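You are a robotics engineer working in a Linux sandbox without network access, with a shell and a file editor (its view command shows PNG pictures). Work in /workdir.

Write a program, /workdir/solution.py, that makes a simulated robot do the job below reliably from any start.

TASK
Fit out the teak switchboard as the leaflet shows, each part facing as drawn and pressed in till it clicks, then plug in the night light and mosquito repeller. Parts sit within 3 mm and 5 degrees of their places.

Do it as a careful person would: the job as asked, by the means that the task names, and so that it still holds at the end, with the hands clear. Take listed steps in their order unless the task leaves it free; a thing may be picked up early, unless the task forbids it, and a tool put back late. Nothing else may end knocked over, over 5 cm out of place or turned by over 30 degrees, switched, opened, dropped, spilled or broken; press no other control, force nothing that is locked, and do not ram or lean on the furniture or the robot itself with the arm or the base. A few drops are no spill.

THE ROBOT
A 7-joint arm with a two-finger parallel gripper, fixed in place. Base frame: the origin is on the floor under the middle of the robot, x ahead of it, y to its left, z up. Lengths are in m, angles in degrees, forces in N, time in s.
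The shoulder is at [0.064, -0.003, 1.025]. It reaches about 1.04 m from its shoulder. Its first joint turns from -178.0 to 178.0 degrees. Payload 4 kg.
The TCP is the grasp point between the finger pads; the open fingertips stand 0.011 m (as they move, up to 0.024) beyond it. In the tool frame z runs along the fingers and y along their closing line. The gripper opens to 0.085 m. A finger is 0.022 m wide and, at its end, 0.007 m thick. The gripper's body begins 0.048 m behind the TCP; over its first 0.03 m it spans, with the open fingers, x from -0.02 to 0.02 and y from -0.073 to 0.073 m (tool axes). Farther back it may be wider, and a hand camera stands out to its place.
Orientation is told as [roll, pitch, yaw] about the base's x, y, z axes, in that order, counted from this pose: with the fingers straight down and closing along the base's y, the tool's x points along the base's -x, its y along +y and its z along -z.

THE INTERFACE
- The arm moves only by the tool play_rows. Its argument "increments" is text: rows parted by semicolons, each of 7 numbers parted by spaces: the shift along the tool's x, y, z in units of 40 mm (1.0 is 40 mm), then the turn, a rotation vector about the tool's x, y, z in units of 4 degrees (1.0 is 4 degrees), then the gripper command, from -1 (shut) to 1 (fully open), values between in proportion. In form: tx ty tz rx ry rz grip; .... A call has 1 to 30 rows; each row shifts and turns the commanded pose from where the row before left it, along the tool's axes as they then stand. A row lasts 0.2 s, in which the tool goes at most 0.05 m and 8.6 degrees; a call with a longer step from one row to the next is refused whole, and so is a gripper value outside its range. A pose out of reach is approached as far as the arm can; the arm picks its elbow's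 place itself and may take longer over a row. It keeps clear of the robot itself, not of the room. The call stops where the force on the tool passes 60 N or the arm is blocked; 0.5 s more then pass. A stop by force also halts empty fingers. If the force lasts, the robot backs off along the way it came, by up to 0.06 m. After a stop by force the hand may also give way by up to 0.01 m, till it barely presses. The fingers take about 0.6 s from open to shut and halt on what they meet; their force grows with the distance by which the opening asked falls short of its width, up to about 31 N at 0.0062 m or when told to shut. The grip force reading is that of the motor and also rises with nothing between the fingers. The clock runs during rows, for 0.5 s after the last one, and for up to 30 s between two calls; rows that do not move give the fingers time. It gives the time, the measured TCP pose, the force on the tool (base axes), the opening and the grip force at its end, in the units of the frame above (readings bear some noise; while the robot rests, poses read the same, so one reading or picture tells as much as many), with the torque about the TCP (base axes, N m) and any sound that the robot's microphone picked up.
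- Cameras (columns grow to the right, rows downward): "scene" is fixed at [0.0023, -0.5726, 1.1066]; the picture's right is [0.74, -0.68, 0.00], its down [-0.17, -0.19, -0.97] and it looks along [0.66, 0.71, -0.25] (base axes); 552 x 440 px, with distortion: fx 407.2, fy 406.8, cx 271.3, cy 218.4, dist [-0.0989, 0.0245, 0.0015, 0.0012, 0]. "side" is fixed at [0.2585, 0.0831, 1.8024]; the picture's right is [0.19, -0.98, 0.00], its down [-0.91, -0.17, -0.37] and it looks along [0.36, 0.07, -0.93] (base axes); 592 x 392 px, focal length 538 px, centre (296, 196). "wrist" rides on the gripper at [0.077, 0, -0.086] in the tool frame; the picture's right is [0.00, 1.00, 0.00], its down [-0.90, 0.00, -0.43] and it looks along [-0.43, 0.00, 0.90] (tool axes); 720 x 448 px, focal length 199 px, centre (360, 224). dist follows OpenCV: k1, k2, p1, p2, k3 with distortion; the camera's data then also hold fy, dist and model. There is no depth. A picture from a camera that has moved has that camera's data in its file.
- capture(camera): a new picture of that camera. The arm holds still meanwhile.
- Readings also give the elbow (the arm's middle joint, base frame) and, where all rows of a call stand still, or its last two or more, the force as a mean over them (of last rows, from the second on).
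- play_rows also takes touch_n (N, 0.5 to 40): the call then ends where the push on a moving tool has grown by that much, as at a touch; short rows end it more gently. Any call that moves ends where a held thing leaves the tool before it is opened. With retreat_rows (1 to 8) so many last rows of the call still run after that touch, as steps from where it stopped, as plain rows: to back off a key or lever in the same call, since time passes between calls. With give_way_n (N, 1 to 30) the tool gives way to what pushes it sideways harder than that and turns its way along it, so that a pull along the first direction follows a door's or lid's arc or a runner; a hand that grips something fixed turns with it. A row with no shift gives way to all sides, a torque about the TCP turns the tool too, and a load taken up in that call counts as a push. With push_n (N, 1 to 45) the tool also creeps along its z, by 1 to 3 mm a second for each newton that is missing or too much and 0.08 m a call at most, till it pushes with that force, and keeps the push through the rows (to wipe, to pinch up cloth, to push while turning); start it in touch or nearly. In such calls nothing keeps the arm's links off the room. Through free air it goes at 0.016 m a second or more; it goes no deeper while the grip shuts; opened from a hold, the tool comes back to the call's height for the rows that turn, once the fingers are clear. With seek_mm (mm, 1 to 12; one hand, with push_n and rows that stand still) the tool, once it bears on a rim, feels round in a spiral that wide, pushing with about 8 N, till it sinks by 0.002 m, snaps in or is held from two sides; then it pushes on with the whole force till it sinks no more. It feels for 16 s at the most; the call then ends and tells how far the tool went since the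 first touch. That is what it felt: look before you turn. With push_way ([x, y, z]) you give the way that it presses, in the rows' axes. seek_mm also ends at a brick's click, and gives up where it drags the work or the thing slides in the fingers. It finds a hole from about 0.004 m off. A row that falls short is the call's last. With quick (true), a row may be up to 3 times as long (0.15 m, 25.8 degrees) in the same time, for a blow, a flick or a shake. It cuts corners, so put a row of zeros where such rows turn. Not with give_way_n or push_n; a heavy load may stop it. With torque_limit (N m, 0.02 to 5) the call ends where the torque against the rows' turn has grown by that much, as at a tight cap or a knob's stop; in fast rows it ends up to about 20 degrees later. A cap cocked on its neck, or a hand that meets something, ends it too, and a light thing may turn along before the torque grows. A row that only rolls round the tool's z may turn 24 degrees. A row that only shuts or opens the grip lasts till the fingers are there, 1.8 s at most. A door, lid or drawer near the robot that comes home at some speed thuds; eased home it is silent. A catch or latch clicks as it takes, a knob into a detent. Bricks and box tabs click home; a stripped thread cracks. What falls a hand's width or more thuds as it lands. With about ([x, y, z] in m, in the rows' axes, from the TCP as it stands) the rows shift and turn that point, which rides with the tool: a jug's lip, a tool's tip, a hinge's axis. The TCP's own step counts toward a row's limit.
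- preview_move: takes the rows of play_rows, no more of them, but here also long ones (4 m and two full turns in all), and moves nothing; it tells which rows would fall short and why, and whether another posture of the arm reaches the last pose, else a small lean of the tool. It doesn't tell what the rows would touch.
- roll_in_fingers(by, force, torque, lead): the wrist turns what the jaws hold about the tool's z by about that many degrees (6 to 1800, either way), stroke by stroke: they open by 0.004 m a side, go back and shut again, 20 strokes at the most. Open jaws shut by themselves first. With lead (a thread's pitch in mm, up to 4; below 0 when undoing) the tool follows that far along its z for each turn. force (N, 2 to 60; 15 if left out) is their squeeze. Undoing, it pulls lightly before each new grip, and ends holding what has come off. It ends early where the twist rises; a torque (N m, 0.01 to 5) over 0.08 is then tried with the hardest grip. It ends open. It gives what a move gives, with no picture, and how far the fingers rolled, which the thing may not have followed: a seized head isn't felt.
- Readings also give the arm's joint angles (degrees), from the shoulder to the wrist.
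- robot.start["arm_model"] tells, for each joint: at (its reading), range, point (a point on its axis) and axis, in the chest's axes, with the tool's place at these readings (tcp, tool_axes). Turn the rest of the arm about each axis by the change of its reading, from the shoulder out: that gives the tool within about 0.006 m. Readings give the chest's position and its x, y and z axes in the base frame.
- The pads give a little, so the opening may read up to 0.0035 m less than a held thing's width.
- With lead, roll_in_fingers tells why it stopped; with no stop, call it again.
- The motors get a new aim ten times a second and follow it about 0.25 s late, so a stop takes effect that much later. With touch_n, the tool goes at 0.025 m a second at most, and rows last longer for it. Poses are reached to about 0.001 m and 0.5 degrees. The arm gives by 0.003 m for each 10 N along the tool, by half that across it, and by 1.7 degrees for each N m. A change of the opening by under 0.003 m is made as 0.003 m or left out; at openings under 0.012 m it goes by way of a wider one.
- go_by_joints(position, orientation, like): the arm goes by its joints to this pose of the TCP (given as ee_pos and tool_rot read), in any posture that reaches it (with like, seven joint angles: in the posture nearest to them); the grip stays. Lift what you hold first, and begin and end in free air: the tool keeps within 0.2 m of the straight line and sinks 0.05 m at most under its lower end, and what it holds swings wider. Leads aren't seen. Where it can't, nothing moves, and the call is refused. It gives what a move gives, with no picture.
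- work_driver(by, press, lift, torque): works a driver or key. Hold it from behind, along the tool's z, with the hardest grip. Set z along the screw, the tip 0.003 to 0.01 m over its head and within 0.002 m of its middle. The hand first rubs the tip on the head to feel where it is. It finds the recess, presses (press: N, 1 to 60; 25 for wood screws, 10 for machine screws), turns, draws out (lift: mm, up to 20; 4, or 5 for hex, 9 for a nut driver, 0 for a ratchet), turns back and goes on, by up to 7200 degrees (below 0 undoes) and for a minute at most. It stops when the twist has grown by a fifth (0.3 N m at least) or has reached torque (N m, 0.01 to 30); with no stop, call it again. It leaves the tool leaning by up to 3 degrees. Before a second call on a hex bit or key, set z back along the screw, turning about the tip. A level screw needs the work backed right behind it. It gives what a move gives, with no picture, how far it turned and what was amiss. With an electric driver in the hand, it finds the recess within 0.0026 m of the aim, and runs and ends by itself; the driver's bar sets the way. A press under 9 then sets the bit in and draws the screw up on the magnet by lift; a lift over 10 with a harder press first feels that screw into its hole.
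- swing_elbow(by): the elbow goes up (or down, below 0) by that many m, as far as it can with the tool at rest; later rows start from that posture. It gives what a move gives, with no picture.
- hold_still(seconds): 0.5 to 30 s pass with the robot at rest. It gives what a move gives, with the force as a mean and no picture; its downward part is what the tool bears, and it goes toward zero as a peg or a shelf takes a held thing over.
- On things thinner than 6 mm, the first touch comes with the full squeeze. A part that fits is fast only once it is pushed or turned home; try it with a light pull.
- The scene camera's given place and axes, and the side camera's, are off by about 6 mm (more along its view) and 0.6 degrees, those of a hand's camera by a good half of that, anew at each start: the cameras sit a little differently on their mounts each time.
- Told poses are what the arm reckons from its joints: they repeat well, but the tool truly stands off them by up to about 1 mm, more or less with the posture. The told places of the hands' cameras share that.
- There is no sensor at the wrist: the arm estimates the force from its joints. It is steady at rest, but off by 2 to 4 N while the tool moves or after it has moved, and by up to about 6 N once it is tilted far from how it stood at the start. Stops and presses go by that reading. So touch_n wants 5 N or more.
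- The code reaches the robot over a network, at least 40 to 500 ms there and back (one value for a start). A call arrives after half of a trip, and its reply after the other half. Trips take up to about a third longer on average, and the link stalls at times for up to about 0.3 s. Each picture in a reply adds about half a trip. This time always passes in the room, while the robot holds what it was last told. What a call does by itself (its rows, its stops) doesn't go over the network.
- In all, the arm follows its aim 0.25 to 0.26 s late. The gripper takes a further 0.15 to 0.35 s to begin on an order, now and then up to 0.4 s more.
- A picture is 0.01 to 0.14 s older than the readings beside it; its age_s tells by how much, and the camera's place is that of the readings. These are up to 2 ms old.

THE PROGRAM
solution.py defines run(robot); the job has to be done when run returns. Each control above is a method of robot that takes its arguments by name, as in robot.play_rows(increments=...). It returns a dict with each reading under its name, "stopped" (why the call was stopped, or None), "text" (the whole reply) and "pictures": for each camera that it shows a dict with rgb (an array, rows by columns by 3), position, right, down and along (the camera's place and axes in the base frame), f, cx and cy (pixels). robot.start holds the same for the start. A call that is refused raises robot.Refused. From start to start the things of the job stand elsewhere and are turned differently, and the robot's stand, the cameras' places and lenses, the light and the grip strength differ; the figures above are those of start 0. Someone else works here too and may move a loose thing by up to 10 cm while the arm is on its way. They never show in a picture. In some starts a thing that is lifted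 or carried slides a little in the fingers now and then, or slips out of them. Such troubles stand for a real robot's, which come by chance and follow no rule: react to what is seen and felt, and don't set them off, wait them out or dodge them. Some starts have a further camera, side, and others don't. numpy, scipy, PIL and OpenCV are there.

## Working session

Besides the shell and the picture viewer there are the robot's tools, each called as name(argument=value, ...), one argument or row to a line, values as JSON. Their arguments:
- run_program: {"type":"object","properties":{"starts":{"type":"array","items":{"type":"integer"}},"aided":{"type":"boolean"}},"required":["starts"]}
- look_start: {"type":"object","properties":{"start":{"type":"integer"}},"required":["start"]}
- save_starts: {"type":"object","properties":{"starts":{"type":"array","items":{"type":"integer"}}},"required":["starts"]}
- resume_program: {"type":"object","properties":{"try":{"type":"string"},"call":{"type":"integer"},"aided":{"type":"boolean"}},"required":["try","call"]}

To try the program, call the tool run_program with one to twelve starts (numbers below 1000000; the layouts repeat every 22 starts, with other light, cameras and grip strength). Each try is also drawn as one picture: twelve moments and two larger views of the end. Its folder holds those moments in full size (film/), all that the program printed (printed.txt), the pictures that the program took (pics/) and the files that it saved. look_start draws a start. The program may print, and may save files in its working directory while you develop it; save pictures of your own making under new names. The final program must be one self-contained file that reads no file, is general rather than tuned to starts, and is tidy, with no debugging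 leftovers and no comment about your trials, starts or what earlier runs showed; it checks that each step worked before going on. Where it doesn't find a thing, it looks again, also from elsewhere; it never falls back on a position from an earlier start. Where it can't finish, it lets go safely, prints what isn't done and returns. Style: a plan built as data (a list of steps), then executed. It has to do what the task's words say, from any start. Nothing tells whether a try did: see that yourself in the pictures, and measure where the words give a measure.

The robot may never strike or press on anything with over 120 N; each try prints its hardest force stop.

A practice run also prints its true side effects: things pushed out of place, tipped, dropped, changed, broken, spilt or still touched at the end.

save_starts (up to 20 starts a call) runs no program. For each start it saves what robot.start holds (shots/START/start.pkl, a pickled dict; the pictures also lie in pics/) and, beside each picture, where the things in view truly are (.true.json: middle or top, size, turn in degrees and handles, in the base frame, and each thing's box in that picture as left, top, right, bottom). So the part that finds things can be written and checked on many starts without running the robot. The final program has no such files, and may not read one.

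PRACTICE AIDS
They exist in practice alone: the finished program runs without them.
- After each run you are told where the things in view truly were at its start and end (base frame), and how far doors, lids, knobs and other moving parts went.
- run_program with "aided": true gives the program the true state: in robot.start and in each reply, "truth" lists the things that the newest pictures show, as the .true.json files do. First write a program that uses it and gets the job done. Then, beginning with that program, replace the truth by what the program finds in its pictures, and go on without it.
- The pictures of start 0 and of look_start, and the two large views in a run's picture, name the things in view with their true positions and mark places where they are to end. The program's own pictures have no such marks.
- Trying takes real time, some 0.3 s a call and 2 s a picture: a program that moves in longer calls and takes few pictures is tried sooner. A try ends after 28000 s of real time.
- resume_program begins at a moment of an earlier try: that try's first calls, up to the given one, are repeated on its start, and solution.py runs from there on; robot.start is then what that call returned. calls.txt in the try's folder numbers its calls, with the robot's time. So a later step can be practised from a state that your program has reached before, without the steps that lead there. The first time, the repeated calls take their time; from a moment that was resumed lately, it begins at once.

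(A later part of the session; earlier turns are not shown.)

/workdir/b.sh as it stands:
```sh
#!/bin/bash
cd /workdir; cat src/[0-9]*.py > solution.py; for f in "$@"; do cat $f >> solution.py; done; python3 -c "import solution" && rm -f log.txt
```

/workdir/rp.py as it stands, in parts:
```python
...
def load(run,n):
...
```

run_program(
  starts=[5009,5010,5011,5012,5013,5014,5015,5016],
)

```text
start 5009: the program ran to its end; ended at 2258 s after 801 calls; force stops 0; side effects: none; picture: runs/041_start5009/film.png
truly, at the start (base frame, m): rocker module middle [0.46, 0.455, 0.758], turned 115.0 degrees; rocker module middle [0.567, 0.52, 0.767], turned 0.0 degrees; rocker module middle [0.665, 0.003, 0.758], turned -72.0 degrees; rocker module middle [0.529, -0.19, 0.758], turned -82.0 degrees; fuse module middle [0.58, 0.46, 0.758], turned 120.0 degrees; indicator module middle [0.506, 0.392, 0.758], turned -156.0 degrees; fan regulator module middle [0.509, 0.549, 0.77], turned -125.0 degrees; two-pin module middle [0.408, 0.002, 0.752], turned 180.0 degrees; three-pin module middle [0.508, -0.067, 0.765], turned -84.0 degrees; cover frame middle [0.487, 0.19, 0.761], turned -90.0 degrees; porcelain fuse carrier middle [0.745, 0.35, 0.758], turned -58.0 degrees; regulator cap middle [0.553, -0.243, 0.756], turned 108.0 degrees; night light middle [0.659, -0.055, 0.782], turned -90.0 degrees; mosquito repeller middle [0.708, -0.136, 0.767], turned -24.0 degrees; teak switch case middle [0.617, 0.19, 0.769], turned -90.0 degrees; switchboard work board middle [0.597, 0.19, 0.749], turned -90.0 degrees
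truly, at the end (base frame, m): rocker module middle [0.617, 0.266, 0.791], turned -90.0 degrees; rocker module middle [0.617, 0.164, 0.791], turned -89.0 degrees; rocker module middle [0.617, 0.24, 0.791], turned -89.0 degrees; rocker module middle [0.617, 0.112, 0.791], turned -90.0 degrees; fuse module middle [0.617, 0.318, 0.789], turned 90.0 degrees; indicator module middle [0.617, 0.292, 0.79], turned -90.0 degrees; fan regulator module middle [0.617, 0.202, 0.795], turned -90.0 degrees; two-pin module middle [0.617, 0.138, 0.789], turned 89.0 degrees; three-pin module middle [0.617, 0.074, 0.789], turned -90.0 degrees; cover frame middle [0.617, 0.19, 0.797], turned 90.0 degrees; porcelain fuse carrier middle [0.618, 0.318, 0.812], turned -90.0 degrees; regulator cap middle [0.617, 0.202, 0.816], turned 37.0 degrees; night light middle [0.618, 0.138, 0.826], turned -91.0 degrees; mosquito repeller middle [0.617, 0.074, 0.818], turned -90.0 degrees; teak switch case middle [0.617, 0.19, 0.769], turned -90.0 degrees; switchboard work board middle [0.597, 0.19, 0.749], turned -90.0 degrees
rocker: the rocker is not where it was
fuse module: the fuse module has shifted too far in the fingers
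fuse carrier: the fuse carrier has shifted too far in the fingers
fuse carrier: the fuse carrier is not where it was

start 5010: the program ran to its end; ended at 1773 s after 728 calls; force stops 1, the hardest at 60 N; side effects: none; picture: runs/041_start5010/film.png
truly, at the start (base frame, m): rocker module middle [0.5, 0.467, 0.758], turned -84.0 degrees; rocker module middle [0.484, 0.531, 0.758], turned 180.0 degrees; rocker module middle [0.455, -0.019, 0.758], turned 118.0 degrees; rocker module middle [0.484, -0.109, 0.758], turned -24.0 degrees; fuse module middle [0.663, 0.264, 0.758], turned 60.0 degrees; indicator module middle [0.427, 0.405, 0.766], turned -90.0 degrees; fan regulator module middle [0.427, 0.54, 0.77], turned -90.0 degrees; two-pin module middle [0.355, -0.051, 0.746], turned 176.0 degrees; three-pin module middle [0.36, 0.033, 0.76], turned -34.0 degrees; cover frame middle [0.437, 0.19, 0.761], turned -90.0 degrees; porcelain fuse carrier middle [0.566, 0.583, 0.758], turned 31.0 degrees; regulator cap middle [0.436, -0.127, 0.756], turned 159.0 degrees; night light middle [0.609, -0.055, 0.782], turned -90.0 degrees; mosquito repeller middle [0.583, -0.183, 0.773], turned 160.0 degrees; teak switch case middle [0.567, 0.19, 0.769], turned -90.0 degrees
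truly, at the end (base frame, m): rocker module middle [0.567, 0.266, 0.791], turned -90.0 degrees; rocker module middle [0.567, 0.24, 0.791], turned -90.0 degrees; rocker module middle [0.567, 0.112, 0.791], turned -90.0 degrees; rocker module middle [0.567, 0.164, 0.791], turned -90.0 degrees; fuse module middle [0.567, 0.318, 0.789], turned -89.0 degrees; indicator module middle [0.567, 0.292, 0.79], turned -90.0 degrees; fan regulator module middle [0.567, 0.202, 0.794], turned -90.0 degrees; two-pin module middle [0.567, 0.138, 0.789], turned -90.0 degrees; three-pin module middle [0.567, 0.074, 0.789], turned -90.0 degrees; cover frame middle [0.567, 0.19, 0.797], turned 90.0 degrees; porcelain fuse carrier middle [0.568, 0.318, 0.812], turned -89.0 degrees; regulator cap middle [0.567, 0.202, 0.816], turned -69.0 degrees; night light middle [0.568, 0.138, 0.826], turned 90.0 degrees; mosquito repeller middle [0.568, 0.074, 0.818], turned -90.0 degrees; teak switch case middle [0.567, 0.19, 0.769], turned -90.0 degrees; switchboard work board middle [0.547, 0.19, 0.749], turned -90.0 degrees
rocker: the mosquito repeller is not where it was

start 5011: the program ran to its end; ended at 2099 s after 759 calls; force stops 0; side effects: none; picture: runs/041_start5011/film.png
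truly, at the start (base frame, m): rocker module middle [0.527, 0.315, 0.767], turned -90.0 degrees; rocker module middle [0.52, 0.239, 0.758], turned -137.0 degrees; rocker module middle [0.527, -0.235, 0.767], turned -90.0 degrees; rocker module middle [0.663, -0.362, 0.758], turned 68.0 degrees; fuse module middle [0.644, 0.292, 0.758], turned 94.0 degrees; indicator module middle [0.658, 0.433, 0.758], turned -114.0 degrees; fan regulator module middle [0.565, 0.405, 0.77], turned 150.0 degrees; two-pin module middle [0.462, -0.072, 0.753], turned 165.0 degrees; three-pin module middle [0.568, -0.176, 0.765], turned -110.0 degrees; cover frame middle [0.537, 0.04, 0.761], turned -90.0 degrees; porcelain fuse carrier middle [0.769, 0.229, 0.758], turned -88.0 degrees; regulator cap middle [0.494, -0.35, 0.756], turned -93.0 degrees; night light middle [0.709, -0.205, 0.782], turned -90.0 degrees; mosquito repeller middle [0.66, -0.282, 0.767], turned 158.0 degrees; teak switch case middle [0.667, 0.04, 0.769], turned -90.0 degrees
truly, at the end (base frame, m): rocker module middle [0.668, -0.038, 0.791], turned -90.0 degrees; rocker module middle [0.667, 0.09, 0.791], turned -90.0 degrees; rocker module middle [0.667, 0.014, 0.791], turned -90.0 degrees; rocker module middle [0.667, 0.116, 0.791], turned -90.0 degrees; fuse module middle [0.667, 0.168, 0.789], turned 90.0 degrees; indicator module middle [0.667, 0.142, 0.79], turned -91.0 degrees; fan regulator module middle [0.667, 0.052, 0.794], turned -90.0 degrees; two-pin module middle [0.667, -0.012, 0.789], turned -90.0 degrees; three-pin module middle [0.668, -0.076, 0.789], turned -90.0 degrees; cover frame middle [0.667, 0.04, 0.797], turned 90.0 degrees; porcelain fuse carrier middle [0.668, 0.168, 0.812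], turned -90.0 degrees; regulator cap middle [0.667, 0.052, 0.816], turned -153.0 degrees; night light middle [0.668, -0.012, 0.826], turned 90.0 degrees; mosquito repeller middle [0.668, -0.076, 0.818], turned -90.0 degrees; teak switch case middle [0.667, 0.04, 0.769], turned -90.0 degrees; switchboard work board middle [0.647, 0.04, 0.749], turned -90.0 degrees
rocker: the rocker is not where it was

start 5012: the program ran to its end; ended at 2217 s after 851 calls; force stops 0; side effects: none; picture: runs/041_start5012/film.png
truly, at the start (base frame, m): rocker module middle [0.511, 0.31, 0.758], turned -176.0 degrees; rocker module middle [0.549, 0.325, 0.758], turned -3.0 degrees; rocker module middle [0.568, -0.214, 0.758], turned -174.0 degrees; rocker module middle [0.691, 0.017, 0.758], turned 180.0 degrees; fuse module middle [0.601, 0.287, 0.758], turned 114.0 degrees; indicator module middle [0.52, 0.238, 0.758], turned 35.0 degrees; fan regulator module middle [0.477, 0.39, 0.77], turned -90.0 degrees; two-pin module middle [0.409, -0.091, 0.753], turned -164.0 degrees; three-pin module middle [0.435, -0.163, 0.765], turned -79.0 degrees; cover frame middle [0.487, 0.04, 0.761], turned -90.0 degrees; porcelain fuse carrier middle [0.746, 0.325, 0.758], turned 141.0 degrees; regulator cap middle [0.585, -0.362, 0.756], turned -56.0 degrees; night light middle [0.659, -0.205, 0.782], turned -90.0 degrees; mosquito repeller middle [0.698, -0.352, 0.767], turned -172.0 degrees; teak switch case middle [0.617, 0.04, 0.769], turned -90.0 degrees; switchboard work board middle [0.597, 0.04, 0.749], turned -90.0 degrees
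truly, at the end (base frame, m): rocker module middle [0.618, -0.038, 0.791], turned -90.0 degrees; rocker module middle [0.617, 0.09, 0.791], turned -90.0 degrees; rocker module middle [0.617, 0.116, 0.791], turned -90.0 degrees; rocker module middle [0.617, 0.014, 0.791], turned -91.0 degrees; fuse module middle [0.617, 0.168, 0.789], turned 90.0 degrees; indicator module middle [0.617, 0.142, 0.79], turned 90.0 degrees; fan regulator module middle [0.618, 0.052, 0.795], turned -90.0 degrees; two-pin module middle [0.618, -0.012, 0.789], turned -90.0 degrees; three-pin module middle [0.617, -0.076, 0.789], turned -90.0 degrees; cover frame middle [0.617, 0.04, 0.797], turned 90.0 degrees; porcelain fuse carrier middle [0.618, 0.168, 0.812], turned 90.0 degrees; regulator cap middle [0.618, 0.052, 0.816], turned -113.0 degrees; night light middle [0.618, -0.012, 0.826], turned -90.0 degrees; mosquito repeller middle [0.617, -0.076, 0.818], turned -90.0 degrees; teak switch case middle [0.617, 0.04, 0.769], turned -90.0 degrees; switchboard work board middle [0.597, 0.04, 0.749], turned -90.0 degrees
rocker: the rocker is nowhere to be seen
rocker: the rocker is not where it was
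fuse module: the two-pin socket is not where it was

start 5013: the program ran to its end; ended at 1745 s after 750 calls; force stops 0; side effects: none; picture: runs/041_start5013/film.png
truly, at the start (base frame, m): rocker module middle [0.613, 0.364, 0.758], turned 180.0 degrees; rocker module middle [0.566, 0.462, 0.758], turned -124.0 degrees; rocker module middle [0.527, -0.135, 0.767], turned -90.0 degrees; rocker module middle [0.657, -0.275, 0.758], turned -14.0 degrees; fuse module middle [0.647, 0.452, 0.758], turned -65.0 degrees; indicator module middle [0.569, 0.363, 0.758], turned 10.0 degrees; fan regulator module middle [0.529, 0.529, 0.77], turned 55.0 degrees; two-pin module middle [0.619, -0.102, 0.758], turned 66.0 degrees; three-pin module middle [0.437, -0.136, 0.757], turned 101.0 degrees; cover frame middle [0.537, 0.14, 0.761], turned -90.0 degrees; porcelain fuse carrier middle [0.781, 0.424, 0.758], turned 77.0 degrees; regulator cap middle [0.599, -0.179, 0.756], turned 26.0 degrees; night light middle [0.709, -0.105, 0.782], turned -90.0 degrees; mosquito repeller middle [0.766, -0.194, 0.767], turned -99.0 degrees; teak switch case middle [0.667, 0.14, 0.769], turned -90.0 degrees; switchboard work board middle [0.647, 0.14, 0.749], turned -90.0 degrees
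truly, at the end (base frame, m): rocker module middle [0.667, 0.114, 0.791], turned -91.0 degrees; rocker module middle [0.667, 0.216, 0.791], turned -90.0 degrees; rocker module middle [0.668, 0.062, 0.791], turned -90.0 degrees; rocker module middle [0.667, 0.19, 0.791], turned -90.0 degrees; fuse module middle [0.667, 0.268, 0.789], turned -90.0 degrees; indicator module middle [0.667, 0.242, 0.79], turned -90.0 degrees; fan regulator module middle [0.667, 0.152, 0.794], turned -90.0 degrees; two-pin module middle [0.668, 0.088, 0.789], turned -91.0 degrees; three-pin module middle [0.667, 0.024, 0.789], turned -90.0 degrees; cover frame middle [0.667, 0.14, 0.797], turned 90.0 degrees; porcelain fuse carrier middle [0.668, 0.268, 0.812], turned -90.0 degrees; regulator cap middle [0.667, 0.152, 0.816], turned -50.0 degrees; night light middle [0.668, 0.088, 0.826], turned 89.0 degrees; mosquito repeller middle [0.667, 0.024, 0.818], turned -90.0 degrees; teak switch case middle [0.667, 0.14, 0.769], turned -90.0 degrees; switchboard work board middle [0.647, 0.14, 0.749], turned -90.0 degrees
two-pin socket: the two-pin socket is not where it was

start 5014: the program ran to its end; ended at 1940 s after 755 calls; force stops 0; side effects: none; picture: runs/041_start5014/film.png
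truly, at the start (base frame, m): rocker module middle [0.775, 0.214, 0.758], turned 88.0 degrees; rocker module middle [0.56, 0.404, 0.758], turned 134.0 degrees; rocker module middle [0.456, -0.086, 0.752], turned 180.0 degrees; rocker module middle [0.504, -0.178, 0.758], turned -87.0 degrees; fuse module middle [0.628, 0.356, 0.758], turned -75.0 degrees; indicator module middle [0.593, 0.178, 0.758], turned -172.0 degrees; fan regulator module middle [0.549, 0.488, 0.77], turned -123.0 degrees; two-pin module middle [0.55, -0.054, 0.758], turned -175.0 degrees; three-pin module middle [0.645, -0.074, 0.765], turned -63.0 degrees; cover frame middle [0.537, 0.14, 0.761], turned -90.0 degrees; porcelain fuse carrier middle [0.749, 0.451, 0.758], turned -67.0 degrees; regulator cap middle [0.492, -0.239, 0.756], turned -111.0 degrees; night light middle [0.709, -0.105, 0.782], turned -90.0 degrees; mosquito repeller middle [0.786, 0.048, 0.767], turned 71.0 degrees
truly, at the end (base frame, m): rocker module middle [0.668, 0.114, 0.791], turned -90.0 degrees; rocker module middle [0.668, 0.062, 0.791], turned -90.0 degrees; rocker module middle [0.667, 0.19, 0.791], turned -91.0 degrees; rocker module middle [0.668, 0.216, 0.791], turned -90.0 degrees; fuse module middle [0.668, 0.268, 0.789], turned -90.0 degrees; indicator module middle [0.668, 0.242, 0.79], turned -90.0 degrees; fan regulator module middle [0.668, 0.152, 0.794], turned -89.0 degrees; two-pin module middle [0.667, 0.088, 0.789], turned 90.0 degrees; three-pin module middle [0.668, 0.024, 0.789], turned -90.0 degrees; cover frame middle [0.668, 0.14, 0.797], turned 90.0 degrees; porcelain fuse carrier middle [0.668, 0.268, 0.812], turned -90.0 degrees; regulator cap middle [0.668, 0.152, 0.816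], turned -172.0 degrees; night light middle [0.668, 0.088, 0.826], turned 90.0 degrees; mosquito repeller middle [0.668, 0.024, 0.818], turned -90.0 degrees; teak switch case middle [0.668, 0.14, 0.769], turned -90.0 degrees; switchboard work board middle [0.647, 0.14, 0.749], turned -90.0 degrees
fuse module: the fuse module is not where it was

start 5015: the program ran to its end; ended at 1780 s after 768 calls; force stops 0; side effects: none; picture: runs/041_start5015/film.png
truly, at the start (base frame, m): rocker module middle [0.518, 0.323, 0.758], turned 96.0 degrees; rocker module middle [0.594, 0.275, 0.758], turned -109.0 degrees; rocker module middle [0.431, -0.127, 0.758], turned 2.0 degrees; rocker module middle [0.714, 0.001, 0.758], turned -150.0 degrees; fuse module middle [0.74, 0.095, 0.758], turned -44.0 degrees; indicator module middle [0.501, 0.235, 0.758], turned 23.0 degrees; fan regulator module middle [0.509, 0.393, 0.77], turned -6.0 degrees; two-pin module middle [0.498, -0.175, 0.758], turned -97.0 degrees; three-pin module middle [0.579, -0.225, 0.765], turned -151.0 degrees; cover frame middle [0.487, 0.04, 0.761], turned -90.0 degrees; porcelain fuse carrier middle [0.746, 0.226, 0.758], turned -50.0 degrees; regulator cap middle [0.431, -0.355, 0.756], turned -124.0 degrees; night light middle [0.659, -0.205, 0.782], turned -90.0 degrees; mosquito repeller middle [0.753, -0.316, 0.767], turned -165.0 degrees; teak switch case middle [0.617, 0.04, 0.769], turned -90.0 degrees; switchboard work board middle [0.597, 0.04, 0.749], turned -90.0 degrees
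truly, at the end (base frame, m): rocker module middle [0.617, 0.09, 0.791], turned -90.0 degrees; rocker module middle [0.617, 0.014, 0.791], turned -90.0 degrees; rocker module middle [0.617, 0.116, 0.791], turned -89.0 degrees; rocker module middle [0.617, -0.038, 0.791], turned -90.0 degrees; fuse module middle [0.617, 0.168, 0.789], turned -90.0 degrees; indicator module middle [0.617, 0.142, 0.79], turned -90.0 degrees; fan regulator module middle [0.617, 0.052, 0.794], turned -90.0 degrees; two-pin module middle [0.617, -0.012, 0.789], turned 90.0 degrees; three-pin module middle [0.617, -0.076, 0.789], turned -90.0 degrees; cover frame middle [0.617, 0.04, 0.797], turned 90.0 degrees; porcelain fuse carrier middle [0.617, 0.168, 0.812], turned 90.0 degrees; regulator cap middle [0.617, 0.052, 0.816], turned -178.0 degrees; night light middle [0.618, -0.012, 0.826], turned 90.0 degrees; mosquito repeller middle [0.617, -0.076, 0.818], turned -90.0 degrees; teak switch case middle [0.617, 0.04, 0.769], turned -90.0 degrees; switchboard work board middle [0.597, 0.04, 0.749], turned -90.0 degrees

start 5016: the program ran to its end; ended at 1752 s after 720 calls; force stops 0; side effects: none; picture: runs/041_start5016/film.png
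truly, at the start (base frame, m): rocker module middle [0.577, 0.415, 0.767], turned -90.0 degrees; rocker module middle [0.629, 0.472, 0.758], turned 129.0 degrees; rocker module middle [0.529, -0.127, 0.758], turned -148.0 degrees; rocker module middle [0.692, -0.165, 0.758], turned 134.0 degrees; fuse module middle [0.698, 0.397, 0.758], turned -46.0 degrees; indicator module middle [0.668, 0.344, 0.758], turned 64.0 degrees; fan regulator module middle [0.568, 0.505, 0.77], turned -96.0 degrees; two-pin module middle [0.633, -0.077, 0.758], turned 7.0 degrees; three-pin module middle [0.482, -0.02, 0.757], turned 102.0 degrees; cover frame middle [0.587, 0.14, 0.761], turned -90.0 degrees; porcelain fuse carrier middle [0.739, 0.52, 0.758], turned 1.0 degrees; regulator cap middle [0.597, -0.285, 0.756], turned -176.0 degrees; night light middle [0.759, -0.105, 0.782], turned -90.0 degrees; mosquito repeller middle [0.826, -0.269, 0.767], turned 14.0 degrees
truly, at the end (base frame, m): rocker module middle [0.717, 0.062, 0.791], turned -90.0 degrees; rocker module middle [0.717, 0.216, 0.791], turned -90.0 degrees; rocker module middle [0.717, 0.114, 0.791], turned -90.0 degrees; rocker module middle [0.717, 0.19, 0.792], turned -90.0 degrees; fuse module middle [0.717, 0.268, 0.789], turned -89.0 degrees; indicator module middle [0.717, 0.242, 0.79], turned -90.0 degrees; fan regulator module middle [0.717, 0.152, 0.794], turned -90.0 degrees; two-pin module middle [0.717, 0.088, 0.789], turned -90.0 degrees; three-pin module middle [0.717, 0.024, 0.789], turned -90.0 degrees; cover frame middle [0.717, 0.14, 0.797], turned 90.0 degrees; porcelain fuse carrier middle [0.718, 0.268, 0.812], turned -89.0 degrees; regulator cap middle [0.717, 0.152, 0.816], turned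 121.0 degrees; night light middle [0.718, 0.088, 0.826], turned -90.0 degrees; mosquito repeller middle [0.717, 0.024, 0.818], turned -89.0 degrees; teak switch case middle [0.717, 0.14, 0.769], turned -90.0 degrees; switchboard work board middle [0.697, 0.14, 0.749], turned -90.0 degrees
```

```bash
cd /workdir; awk '{print $4,$5,$6,$7}' runs/041_start5010/calls.txt | sort | uniq -c; ls runs/041_start5010/film; grep -n -i "stop\|force" runs/041_start5010/calls.txt | head; for s in 09 10 11 12 13 14 15 16; do grep -c go_by runs/041_start50$s/calls.txt; done | tr '\n' ' '; grep -h "STOP" runs/0{28,29,30,32,33,34,35}*/log.txt | cut -c1-200 | head -20
```

```text
    173 capture   
      4 go_by_joints   
    549 play_rows   
00_0s.png
01_55s.png
02_97s.png
03_187s.png
04_276s.png
05_389s.png
06_631s.png
07_865s.png
08_1131s.png
09_1322s.png
10_1553s.png
11_1773s.png
6 4 8 2 7 5 5 0   95   241   STOP play_rows stopped in row 1: the held thing left the tool; the commanded pose is now the measured one [1.0, 1.3, 0.3]
 163   378   STOP play_rows stopped in row 1: the held thing left the tool; the commanded pose is now the measured one [-1.2, -0.2, 0.0]
 177   446   STOP play_rows stopped in row 1: the held thing left the tool; the commanded pose is now the measured one [0.1, 1.4, 0.2]
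  87   221   STOP play_rows stopped in row 1: the held thing left the tool; the commanded pose is now the measured one [0.1, 1.6, 1.1]
 462  1066   STOP play_rows stopped in row 9: the force on the tool passed its limit at 60 N (the readings are from after the stop); the commanded pose is now the measured one [0.0, -0.5, 4.5]
 221   570   STOP play_rows stopped in row 1: the held thing left the tool; the commanded pose is now the measured one [-1.0, 0.7, -1.2]
 254   647   STOP play_rows stopped in row 1: the held thing left the tool; the commanded pose is now the measured one [-0.8, -0.7, -1.1]
 288   693   STOP play_rows stopped in row 6: the held thing left the tool; the commanded pose is now the measured one [1.9, 3.1, -1.6]
 109   306   STOP play_rows stopped in row 1: the held thing left the tool; the commanded pose is now the measured one [0.9, 0.2, -0.7]
 540  1416   STOP play_rows stopped in row 1: the held thing left the tool; the commanded pose is now the measured one [-1.4, -0.6, 0.8]
 666  1775   STOP play_rows stopped in row 1: the held thing left the tool; the commanded pose is now the measured one [-2.3, 2.6, -0.4]
1673  3449   STOP play_rows stopped in row 5: the held thing left the tool; the commanded pose is now the measured one [-1.2, 1.0, -1.0]
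 105   311   STOP play_rows stopped in row 1: the held thing left the tool; the commanded pose is now the measured one [-0.5, 0.9, 0.4]
 221   579   STOP play_rows stopped in row 1: the held thing left the tool; the commanded pose is now the measured one [0.0, -0.8, 0.2]
 128   343   STOP play_rows stopped in row 1: the held thing left the tool; the commanded pose is now the measured one [0.4, 0.4, -1.7]
 142   380   STOP play_rows stopped in row 1: the held thing left the tool; the commanded pose is now the measured one [2.1, 2.6, -1.4]
 431  1195   STOP play_rows stopped in row 8: the held thing left the tool; the commanded pose is now the measured one [-1.1, 0.4, -1.1]
 148   417   STOP play_rows stopped in row 1: the held thing left the tool; the commanded pose is now the measured one [0.7, 0.9, -0.2]
 333   889   STOP play_rows stopped in row 6: the held thing left the tool; the commanded pose is now the measured one [-1.2, -1.8, -0.1]
 683  1850   STOP play_rows stopped in row 5: the held thing left the tool; the commanded pose is now the measured one [-0.6, -1.9, -2.5]
```

View /workdir/runs/041_start5010/film.png

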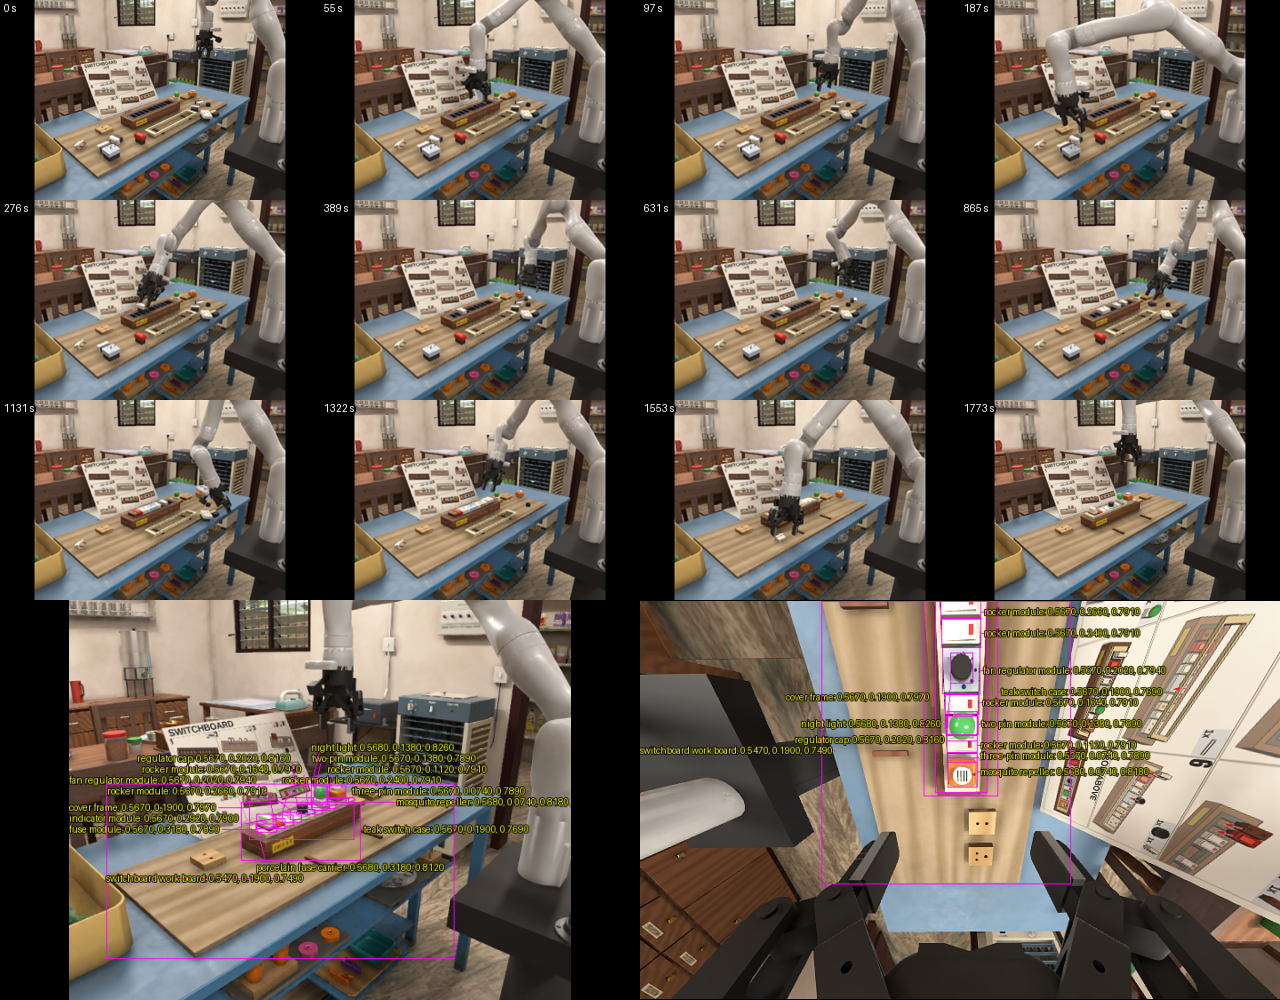

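```bash
cd /workdir && grep -l "passed its limit" runs/*/log.txt; for f in $(grep -l "passed its limit" runs/0[23]*/log.txt | tail -4); do echo == $f; grep -B7 -A5 "passed its limit" $f | cut -c1-170; done; python3 - <<'EOF'
L=[l.split() for l in open('/workdir/runs/041_start5010/calls.txt')]
t=[float(l[1]) for l in L]
print(' '.join((f"\n[{l[0]}]" if l[3]=='capture' and i+1<len(L) and any(x[3]=='capture' for x in L[i+1:i+6])==False else 'c' if l[3]=='capture' else ('J' if l[3]=='go_by_joints' else '')+f"{t[i]-t[i-1]:.1f}") for i,l in enumerate(L) if i)[:5200])
EOF
```

```text
runs/012_start33/log.txt
runs/013_start26/log.txt
runs/028_start207/log.txt
== runs/028_start207/log.txt
 457  1054     held d [ 0.2 -0.1 -0.1] [ 0.2 -0.1  0.2] true d [] sh 0.74 
 457  1054     board True [ 0.4 -0.1 -0. ]
 460  1059     held d [ 0.2 -0.1 -0.4] [ 0.4 -0.2  0.1] true d [] sh 0.77 
 460  1059     board True [ 0.4 -0.1  0. ]
 460  1059       off [0. 0. 0.] 0.0
 461  1064       off [-0.2  0.2  1.4] 0.4
 462  1066   heard snap
 462  1066   STOP play_rows stopped in row 9: the force on the tool passed its limit at 60 N (the readings are from after the stop); the commanded pose is now the measure
 464  1070 let go [ 0.2  0.3 -3.4  0.4 -0.   0. ] True
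 464  1070       off [ 0.2  0.3 -3.4] 0.4
 465  1070     board True [0.2 0.3 0.1]
 465  1070 FITTED cover frame  real 1287 cpu 195 pics 108
 474  1090     lead inf share 0.73
2.5 c 11.1 c 5.0 c 3.0 c 6.9 2.8 c 3.4 
[14] 12.3 1.7 2.3 2.7 2.5 3.1 0.9 1.7 5.1 c 4.2 c 2.6 c 3.8 c 2.0 c 3.2 c 5.1 c 3.7 c 3.4 c 2.4 c 6.8 1.1 c 2.4 c 3.0 c 33.2 c 1.3 2.6 1.0 c 1.5 6.7 2.9 1.5 c 15.1 
[62] 1.4 3.3 1.8 1.9 1.1 6.8 1.6 1.5 
[71] 3.5 1.3 1.9 1.3 7.1 1.2 1.1 c 1.5 4.5 1.0 c 3.3 c 3.1 4.9 1.3 
[89] 1.5 3.2 1.8 2.1 1.6 6.8 3.4 1.7 c 3.8 c 2.8 2.7 2.6 c 2.9 2.5 
[107] 3.3 1.5 1.9 0.9 2.5 1.1 1.2 2.3 2.7 2.7 3.5 1.1 c 1.9 3.1 1.0 c 1.5 6.1 1.3 c 5.4 c 15.5 
[132] 1.9 3.2 2.0 1.9 1.4 5.9 1.4 
[140] 3.5 1.2 1.9 1.4 1.2 6.7 0.9 1.3 c 1.7 4.5 1.0 c 3.3 c 4.8 c 4.2 c 2.6 c 4.3 c 2.2 c 3.5 c 5.4 c 4.0 c 3.8 c 2.4 c 6.8 0.9 c 2.5 c 3.1 c 36.8 4.0 1.5 c 1.7 2.1 1.5 c 1.5 5.2 c 3.6 4.8 1.3 
[197] 1.6 3.3 1.8 2.1 1.4 6.7 2.9 1.5 c 4.0 2.7 
[209] 3.2 1.5 1.9 0.8 2.3 1.1 1.2 2.1 3.4 1.0 c 1.8 6.8 1.1 c 2.1 c 5.0 c 13.4 
[230] 1.4 3.3 2.0 2.1 2.5 
[236] 8.7 1.3 1.9 1.3 5.6 c 4.1 c 3.7 c 3.1 4.9 1.5 
[250] 1.5 3.3 1.8 2.1 1.7 6.8 3.1 1.4 c 4.1 2.5 2.7 c 3.1 2.6 2.7 
[267] 3.2 1.7 1.9 0.9 2.5 1.1 1.2 2.1 2.5 2.7 3.4 0.9 c 1.8 4.8 1.3 c 3.1 c 1.5 4.4 1.1 c 3.0 5.1 1.3 
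[294] 1.4 3.3 2.0 2.1 1.4 6.7 4.9 1.3 c 4.1 2.5 
[306] 3.3 1.7 1.9 0.9 2.5 1.2 1.3 2.0 3.5 1.4 c 1.7 1.2 2.9 1.5 c 2.8 c 1.5 6.9 4.9 1.5 
[329] 15.6 6.7 6.7 1.3 1.0 
[335] 1.4 3.3 1.8 2.1 1.1 4.1 1.5 
[343] 3.5 1.4 1.9 1.4 4.3 c 4.7 c 1.5 2.8 1.0 c 8.1 0.9 
[358] 1.4 3.3 1.8 2.3 1.3 6.7 4.2 1.3 c 3.6 2.5 2.7 
[371] 3.5 1.7 1.9 1.1 4.7 1.4 1.4 2.0 2.5 2.5 3.8 0.8 c 2.0 5.6 1.5 c 2.8 c 1.4 6.5 1.1 c 7.1 6.7 6.1 
[398] 1.5 3.2 2.0 2.1 1.1 3.5 1.0 c 3.1 2.7 2.5 c 2.9 2.2 2.5 c 3.2 2.7 c 4.3 3.5 1.2 1.9 c 1.7 3.7 c 5.0 c 1.4 6.1 c 9.4 6.7 6.1 
[434] 1.5 3.2 2.0 2.1 1.3 4.3 1.0 c 3.1 2.7 c 3.2 2.6 c 4.6 3.2 1.3 1.8 c 1.6 5.7 1.5 c 1.6 4.1 1.1 c 2.4 c 16.3 3.5 
[466] 1.5 3.5 1.9 2.0 2.1 J3.9 J2.5 J2.3 2.5 
[476] 3.5 1.3 1.8 1.5 2.4 J7.1 1.9 c 2.7 c 1.7 6.7 1.7 1.2 c 7.3 
[493] 1.5 3.3 1.8 1.9 1.1 3.2 1.3 c 3.0 2.6 c 3.3 2.7 2.5 c 3.5 c 4.4 3.3 1.6 1.8 c 1.6 2.8 1.1 c 2.1 c 7.0 c 8.0 
[525] 1.5 3.3 1.8 2.2 1.3 2.5 1.3 c 3.4 2.5 2.5 c 3.4 c 3.3 2.7 
[542] 4.6 1.2 1.9 2.5 1.3 2.1 3.4 0.9 c 2.0 2.8 1.1 c 3.4 1.1 c 2.4 6.3 
[561] 2.1 3.3 1.7 2.4 0.9 6.8 2.9 1.1 c 3.2 2.3 2.4 c 4.2 2.7 1.1 1.9 c 2.3 7.2 2.0 1.6 c 2.4 c 7.3 0.9 c 7.4 
[591] 1.5 3.2 1.8 2.1 1.1 5.8 c 2.9 2.4 c 3.4 3.5 1.2 1.9 c 1.8 7.0 5.5 1.3 c 1.5 6.7 6.7 2.4 c 2.4 c 24.7 1.7 
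[621] 1.5 3.2 1.8 2.1 5.2 
[627] 3.4 1.3 1.9 1.3 3.8 1.3 c 1.6 6.7 3.2 1.1 c 4.7 c 20.0 6.2 1.5 
[645] 1.7 3.3 1.9 2.2 1.6 6.5 1.4 c 3.5 
[655] 3.1 1.7 1.8 0.9 3.9 1.3 1.4 2.1 3.4 0.9 c 2.2 4.8 1.2 c 1.6 3.1 1.3 c 4.0 1.1 c 5.8 3.4 1.3 
[681] 1.6 3.3 2.0 1.9 1.2 5.7 1.0 c 11.0 2.3 c 4.0 3.4 1.2 1.9 c 1.9 5.2 c 4.3 c 4.1 c 10.3 
[706] 1.4 3.3 1.8 2.1 1.1 4.5 c 3.3 2.6 2.5 c 3.2 c 3.9 3.3 1.8 1.9 
[724] 1.7 1.8
```

```bash
cd /workdir && ./b.sh dev_log.py
```

```text
(no output)
```

run_program(
  starts=[5010,5009,5012],
  aided=true,
)

```text
start 5010: the program ran to its end; ended at 1766 s after 751 calls; force stops 0; side effects: none; picture: runs/042_start5010/film.png
truly, at the start (base frame, m): rocker module middle [0.5, 0.467, 0.758], turned -84.0 degrees; rocker module middle [0.484, 0.531, 0.758], turned 180.0 degrees; rocker module middle [0.455, -0.019, 0.758], turned 118.0 degrees; rocker module middle [0.484, -0.109, 0.758], turned -24.0 degrees; fuse module middle [0.663, 0.264, 0.758], turned 60.0 degrees; indicator module middle [0.427, 0.405, 0.766], turned -90.0 degrees; fan regulator module middle [0.427, 0.54, 0.77], turned -90.0 degrees; two-pin module middle [0.355, -0.051, 0.746], turned 176.0 degrees; three-pin module middle [0.36, 0.033, 0.76], turned -34.0 degrees; cover frame middle [0.437, 0.19, 0.761], turned -90.0 degrees; porcelain fuse carrier middle [0.566, 0.583, 0.758], turned 31.0 degrees; regulator cap middle [0.436, -0.127, 0.756], turned 159.0 degrees; night light middle [0.609, -0.055, 0.782], turned -90.0 degrees; mosquito repeller middle [0.583, -0.183, 0.773], turned 160.0 degrees; teak switch case middle [0.567, 0.19, 0.769], turned -90.0 degrees
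truly, at the end (base frame, m): rocker module middle [0.567, 0.266, 0.791], turned -89.0 degrees; rocker module middle [0.567, 0.24, 0.791], turned -90.0 degrees; rocker module middle [0.567, 0.164, 0.791], turned -91.0 degrees; rocker module middle [0.567, 0.112, 0.791], turned -89.0 degrees; fuse module middle [0.567, 0.318, 0.789], turned -90.0 degrees; indicator module middle [0.567, 0.292, 0.79], turned -90.0 degrees; fan regulator module middle [0.567, 0.202, 0.794], turned -90.0 degrees; two-pin module middle [0.567, 0.138, 0.789], turned 90.0 degrees; three-pin module middle [0.567, 0.074, 0.789], turned -90.0 degrees; cover frame middle [0.567, 0.19, 0.797], turned 90.0 degrees; porcelain fuse carrier middle [0.568, 0.318, 0.812], turned -90.0 degrees; regulator cap middle [0.567, 0.202, 0.816], turned -75.0 degrees; night light middle [0.568, 0.139, 0.826], turned -90.0 degrees; mosquito repeller middle [0.567, 0.074, 0.818], turned -90.0 degrees; teak switch case middle [0.567, 0.19, 0.769], turned -90.0 degrees; switchboard work board middle [0.547, 0.19, 0.749], turned -90.0 degrees
rocker: the regulator cap is not where it was

start 5009: the program ran to its end; ended at 2139 s after 816 calls; force stops 0; side effects: none; picture: runs/042_start5009/film.png
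truly, at the start (base frame, m): rocker module middle [0.46, 0.455, 0.758], turned 115.0 degrees; rocker module middle [0.567, 0.52, 0.767], turned 0.0 degrees; rocker module middle [0.665, 0.003, 0.758], turned -72.0 degrees; rocker module middle [0.529, -0.19, 0.758], turned -82.0 degrees; fuse module middle [0.58, 0.46, 0.758], turned 120.0 degrees; indicator module middle [0.506, 0.392, 0.758], turned -156.0 degrees; fan regulator module middle [0.509, 0.549, 0.77], turned -125.0 degrees; two-pin module middle [0.408, 0.002, 0.752], turned 180.0 degrees; three-pin module middle [0.508, -0.067, 0.765], turned -84.0 degrees; cover frame middle [0.487, 0.19, 0.761], turned -90.0 degrees; porcelain fuse carrier middle [0.745, 0.35, 0.758], turned -58.0 degrees; regulator cap middle [0.553, -0.243, 0.756], turned 108.0 degrees; night light middle [0.659, -0.055, 0.782], turned -90.0 degrees; mosquito repeller middle [0.708, -0.136, 0.767], turned -24.0 degrees; teak switch case middle [0.617, 0.19, 0.769], turned -90.0 degrees; switchboard work board middle [0.597, 0.19, 0.749], turned -90.0 degrees
truly, at the end (base frame, m): rocker module middle [0.618, 0.24, 0.791], turned -90.0 degrees; rocker module middle [0.618, 0.164, 0.791], turned -89.0 degrees; rocker module middle [0.617, 0.112, 0.791], turned -89.0 degrees; rocker module middle [0.618, 0.266, 0.791], turned -90.0 degrees; fuse module middle [0.618, 0.318, 0.789], turned 90.0 degrees; indicator module middle [0.618, 0.292, 0.79], turned -90.0 degrees; fan regulator module middle [0.618, 0.202, 0.794], turned -90.0 degrees; two-pin module middle [0.618, 0.138, 0.789], turned 90.0 degrees; three-pin module middle [0.618, 0.074, 0.789], turned -90.0 degrees; cover frame middle [0.618, 0.19, 0.797], turned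 90.0 degrees; porcelain fuse carrier middle [0.618, 0.318, 0.812], turned -90.0 degrees; regulator cap middle [0.618, 0.202, 0.816], turned 36.0 degrees; night light middle [0.618, 0.138, 0.826], turned 90.0 degrees; mosquito repeller middle [0.618, 0.074, 0.818], turned -90.0 degrees; teak switch case middle [0.618, 0.19, 0.769], turned -90.0 degrees; switchboard work board middle [0.597, 0.19, 0.749], turned -90.0 degrees
fuse module: the night light is not where it was
regulator cap: the regulator cap is not where it was

start 5012: the program ran to its end; ended at 1943 s after 781 calls; force stops 0; side effects: none; picture: runs/042_start5012/film.png
truly, at the start (base frame, m): rocker module middle [0.511, 0.31, 0.758], turned -176.0 degrees; rocker module middle [0.549, 0.325, 0.758], turned -3.0 degrees; rocker module middle [0.568, -0.214, 0.758], turned -174.0 degrees; rocker module middle [0.691, 0.017, 0.758], turned 180.0 degrees; fuse module middle [0.601, 0.287, 0.758], turned 114.0 degrees; indicator module middle [0.52, 0.238, 0.758], turned 35.0 degrees; fan regulator module middle [0.477, 0.39, 0.77], turned -90.0 degrees; two-pin module middle [0.409, -0.091, 0.753], turned -164.0 degrees; three-pin module middle [0.435, -0.163, 0.765], turned -79.0 degrees; cover frame middle [0.487, 0.04, 0.761], turned -90.0 degrees; porcelain fuse carrier middle [0.746, 0.325, 0.758], turned 141.0 degrees; regulator cap middle [0.585, -0.362, 0.756], turned -56.0 degrees; night light middle [0.659, -0.205, 0.782], turned -90.0 degrees; mosquito repeller middle [0.698, -0.352, 0.767], turned -172.0 degrees; teak switch case middle [0.617, 0.04, 0.769], turned -90.0 degrees; switchboard work board middle [0.597, 0.04, 0.749], turned -90.0 degrees
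truly, at the end (base frame, m): rocker module middle [0.618, -0.038, 0.791], turned -90.0 degrees; rocker module middle [0.617, 0.116, 0.791], turned -90.0 degrees; rocker module middle [0.617, 0.09, 0.791], turned -90.0 degrees; rocker module middle [0.617, 0.014, 0.791], turned -90.0 degrees; fuse module middle [0.617, 0.168, 0.789], turned 90.0 degrees; indicator module middle [0.617, 0.142, 0.79], turned 90.0 degrees; fan regulator module middle [0.617, 0.052, 0.795], turned -90.0 degrees; two-pin module middle [0.618, -0.012, 0.789], turned -90.0 degrees; three-pin module middle [0.618, -0.076, 0.789], turned -90.0 degrees; cover frame middle [0.618, 0.04, 0.797], turned 90.0 degrees; porcelain fuse carrier middle [0.618, 0.168, 0.812], turned 90.0 degrees; regulator cap middle [0.617, 0.052, 0.816], turned -111.0 degrees; night light middle [0.618, -0.012, 0.826], turned -90.0 degrees; mosquito repeller middle [0.618, -0.076, 0.818], turned -90.0 degrees; teak switch case middle [0.618, 0.04, 0.769], turned -90.0 degrees; switchboard work board middle [0.597, 0.04, 0.749], turned -90.0 degrees
rocker: the rocker is not where it was
rocker: the two-pin socket is not where it was
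```

```bash
cd /workdir && cat > solution.py <<'EOF'
def run(robot):
    print(robot.start["text"])
EOF
for s in 09 10 12; do grep -h "TROUBLE\|STOP" runs/042_start50$s/log.txt | cut -c1-150; echo; done
```

```text
 267   721 TROUBLE the night light is not where it was
 598  1549 TROUBLE the regulator cap is not where it was

 151   378 TROUBLE the regulator cap is not where it was

 273   683 TROUBLE the rocker is not where it was
 310   781 TROUBLE the two-pin socket is not where it was
```

resume_program(
  try="041_start5010",
  call=576,
)

```text
start 5010: the program ran to its end; ended at 1385 s after 0 calls; force stops 0; side effects: sb cover is still touched; picture: runs/043_start5010/film.png
truly, at the start (base frame, m): rocker module middle [0.5, 0.467, 0.758], turned -84.0 degrees; rocker module middle [0.484, 0.531, 0.758], turned 180.0 degrees; rocker module middle [0.455, -0.019, 0.758], turned 118.0 degrees; rocker module middle [0.484, -0.109, 0.758], turned -24.0 degrees; fuse module middle [0.663, 0.264, 0.758], turned 60.0 degrees; indicator module middle [0.427, 0.405, 0.766], turned -90.0 degrees; fan regulator module middle [0.427, 0.54, 0.77], turned -90.0 degrees; two-pin module middle [0.355, -0.051, 0.746], turned 176.0 degrees; three-pin module middle [0.36, 0.033, 0.76], turned -34.0 degrees; cover frame middle [0.437, 0.19, 0.761], turned -90.0 degrees; porcelain fuse carrier middle [0.566, 0.583, 0.758], turned 31.0 degrees; regulator cap middle [0.436, -0.127, 0.756], turned 159.0 degrees; night light middle [0.609, -0.055, 0.782], turned -90.0 degrees; mosquito repeller middle [0.583, -0.183, 0.773], turned 160.0 degrees; teak switch case middle [0.567, 0.19, 0.769], turned -90.0 degrees
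truly, at the end (base frame, m): rocker module middle [0.567, 0.266, 0.791], turned -90.0 degrees; rocker module middle [0.567, 0.24, 0.791], turned -90.0 degrees; rocker module middle [0.567, 0.112, 0.791], turned -90.0 degrees; rocker module middle [0.567, 0.164, 0.791], turned -90.0 degrees; fuse module middle [0.567, 0.318, 0.789], turned -90.0 degrees; indicator module middle [0.567, 0.292, 0.79], turned -90.0 degrees; fan regulator module middle [0.567, 0.202, 0.795], turned -90.0 degrees; two-pin module middle [0.567, 0.138, 0.789], turned -89.0 degrees; three-pin module middle [0.567, 0.074, 0.789], turned -90.0 degrees; cover frame middle [0.572, 0.189, 0.814], turned 90.0 degrees; porcelain fuse carrier middle [0.566, 0.583, 0.758], turned 31.0 degrees; regulator cap middle [0.436, -0.127, 0.756], turned 159.0 degrees; night light middle [0.609, -0.055, 0.782], turned -90.0 degrees; mosquito repeller middle [0.549, -0.214, 0.772], turned 161.0 degrees; teak switch case middle [0.567, 0.19, 0.769], turned -90.0 degrees; switchboard work board middle [0.547, 0.19, 0.749], turned -90.0 degrees
time_s: 1385.0
ee_pos: [0.5711, 0.1372, 0.8264]
tool_rot: [0.0, -0.2, 89.8]
contact_force: [0.3, 0.6, -1.1]
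wrist_torque: [0.14, -0.12, 0.02]
opening: 0.0592
finger_force: 31.9
joint angles: [28.8, 44.0, 23.8, 87.2, -20.7, 53.2, -88.5]
elbow: [0.3209, 0.1359, 1.3259]
joints allow a turn about the tool's z of: [110.0, -320.0]
chest position: [-0.0001, 0.0, 1.0248]
chest axes: [[1.0, 0.0, 0.0], [0.0, 1.0, 0.0], [0.0, 0.0, 1.0]]
stopped in row 11: the force on the tool changed by as much as was asked; the commanded pose now lies on the row's line, as far along as the tool got
```

```bash
cd /workdir && sed -n 505,600p runs/041_start5010/calls.txt | awk '{printf "%s %s %s | ", $1,$2,substr($4,1,4)} NR%8==0{print ""}'; echo; python3 - <<'EOF'
import glob,os,json
run='runs/041_start5010'
fs=sorted(glob.glob(run+'/pics/*_wrist.json'),key=lambda f:int(os.path.basename(f).split('_')[0]))
caps=[l.split() for l in open(run+'/calls.txt') if 'capture' in l]
print(len(fs),len(caps))
for f,c in zip(fs[-len(caps):],caps):
    if 490<int(c[0])<610: print(c[0],c[1],os.path.basename(f),json.load(open(f))['position'])
EOF
```

```text
505 1238.4 play | 506 1241.1 play | 507 1243.6 play | 508 1243.7 capt | 509 1247.2 play | 510 1247.4 capt | 511 1251.8 play | 512 1255.1 play | 
513 1256.7 play | 514 1258.5 play | 515 1258.7 capt | 516 1260.3 play | 517 1263.1 play | 518 1264.2 play | 519 1264.4 capt | 520 1266.5 play | 
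521 1266.7 capt | 522 1273.7 play | 523 1274.1 capt | 524 1282.1 play | 525 1282.2 capt | 526 1283.7 play | 527 1287.0 play | 528 1288.8 play | 
529 1291.0 play | 530 1292.3 play | 531 1294.8 play | 532 1296.1 play | 533 1296.3 capt | 534 1299.7 play | 535 1302.2 play | 536 1304.7 play | 
537 1304.8 capt | 538 1308.2 play | 539 1308.3 capt | 540 1311.6 play | 541 1314.3 play | 542 1314.4 capt | 543 1319.0 play | 544 1320.2 play | 
545 1322.1 play | 546 1324.6 play | 547 1325.9 play | 548 1328.0 play | 549 1331.4 play | 550 1332.3 play | 551 1332.5 capt | 552 1334.5 play | 
553 1337.3 play | 554 1338.4 play | 555 1338.5 capt | 556 1341.9 play | 557 1343.0 play | 558 1343.2 capt | 559 1345.6 play | 560 1351.9 play | 
561 1352.1 capt | 562 1354.2 play | 563 1357.5 play | 564 1359.2 play | 565 1361.6 play | 566 1362.5 play | 567 1369.3 play | 568 1372.2 play | 
569 1373.3 play | 570 1373.5 capt | 571 1376.7 play | 572 1379.0 play | 573 1381.4 play | 574 1381.6 capt | 575 1385.8 play | 576 1388.5 play | 
577 1389.6 play | 578 1391.5 play | 579 1391.7 capt | 580 1394.0 play | 581 1401.2 play | 582 1403.2 play | 583 1404.8 play | 584 1404.9 capt | 
585 1407.3 play | 586 1407.5 capt | 587 1414.8 play | 588 1415.7 play | 589 1415.9 capt | 590 1423.3 play | 591 1423.5 capt | 592 1425.0 play | 
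593 1428.2 play | 594 1430.0 play | 595 1432.1 play | 596 1433.2 play | 597 1439.0 play | 598 1439.2 capt | 599 1442.1 play | 600 1444.5 play | 

174 173
491 1207.6 543_wrist.json [0.4651, 0.5049, 0.8425]
493 1215.0 545_wrist.json [0.5787, 0.4679, 0.9235]
501 1229.3 553_wrist.json [0.5679, 0.2159, 0.9419]
504 1235.1 556_wrist.json [0.5674, 0.2158, 0.9283]
508 1243.7 560_wrist.json [0.5695, 0.2096, 0.933]
510 1247.4 562_wrist.json [0.5678, 0.2157, 0.9289]
515 1258.7 568_wrist.json [0.5683, 0.2151, 0.9528]
519 1264.4 572_wrist.json [0.4116, 0.1159, 0.847]
521 1266.7 574_wrist.json [0.363, 0.0917, 0.8595]
523 1274.1 576_wrist.json [0.4018, -0.0431, 0.8367]
525 1282.2 578_wrist.json [0.4282, -0.0324, 0.894]
533 1296.3 586_wrist.json [0.5677, -0.0377, 0.8946]
537 1304.8 590_wrist.json [0.5663, -0.0372, 0.8785]
539 1308.3 592_wrist.json [0.5677, -0.0323, 0.8889]
542 1314.4 595_wrist.json [0.5675, -0.032, 0.8906]
551 1332.5 605_wrist.json [0.5677, -0.001, 0.9411]
555 1338.5 609_wrist.json [0.4029, 0.039, 0.8994]
558 1343.2 612_wrist.json [0.4111, 0.3124, 0.8648]
561 1352.1 615_wrist.json [0.4398, 0.3208, 0.9089]
570 1373.5 624_wrist.json [0.5686, 0.061, 0.9359]
574 1381.6 628_wrist.json [0.5673, 0.0615, 0.9233]
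579 1391.7 633_wrist.json [0.5689, 0.0615, 0.9462]
584 1404.9 639_wrist.json [0.5017, -0.0696, 0.8314]
586 1407.5 641_wrist.json [0.4277, -0.0682, 0.8553]
589 1415.9 644_wrist.json [0.3716, -0.1824, 0.8324]
591 1423.5 646_wrist.json [0.5209, -0.1495, 0.8944]
598 1439.2 653_wrist.json [0.5222, 0.2795, 0.9377]
601 1444.9 656_wrist.json [0.524, 0.2794, 0.9251]
606 1455.1 661_wrist.json [0.5234, 0.2784, 0.953]
```

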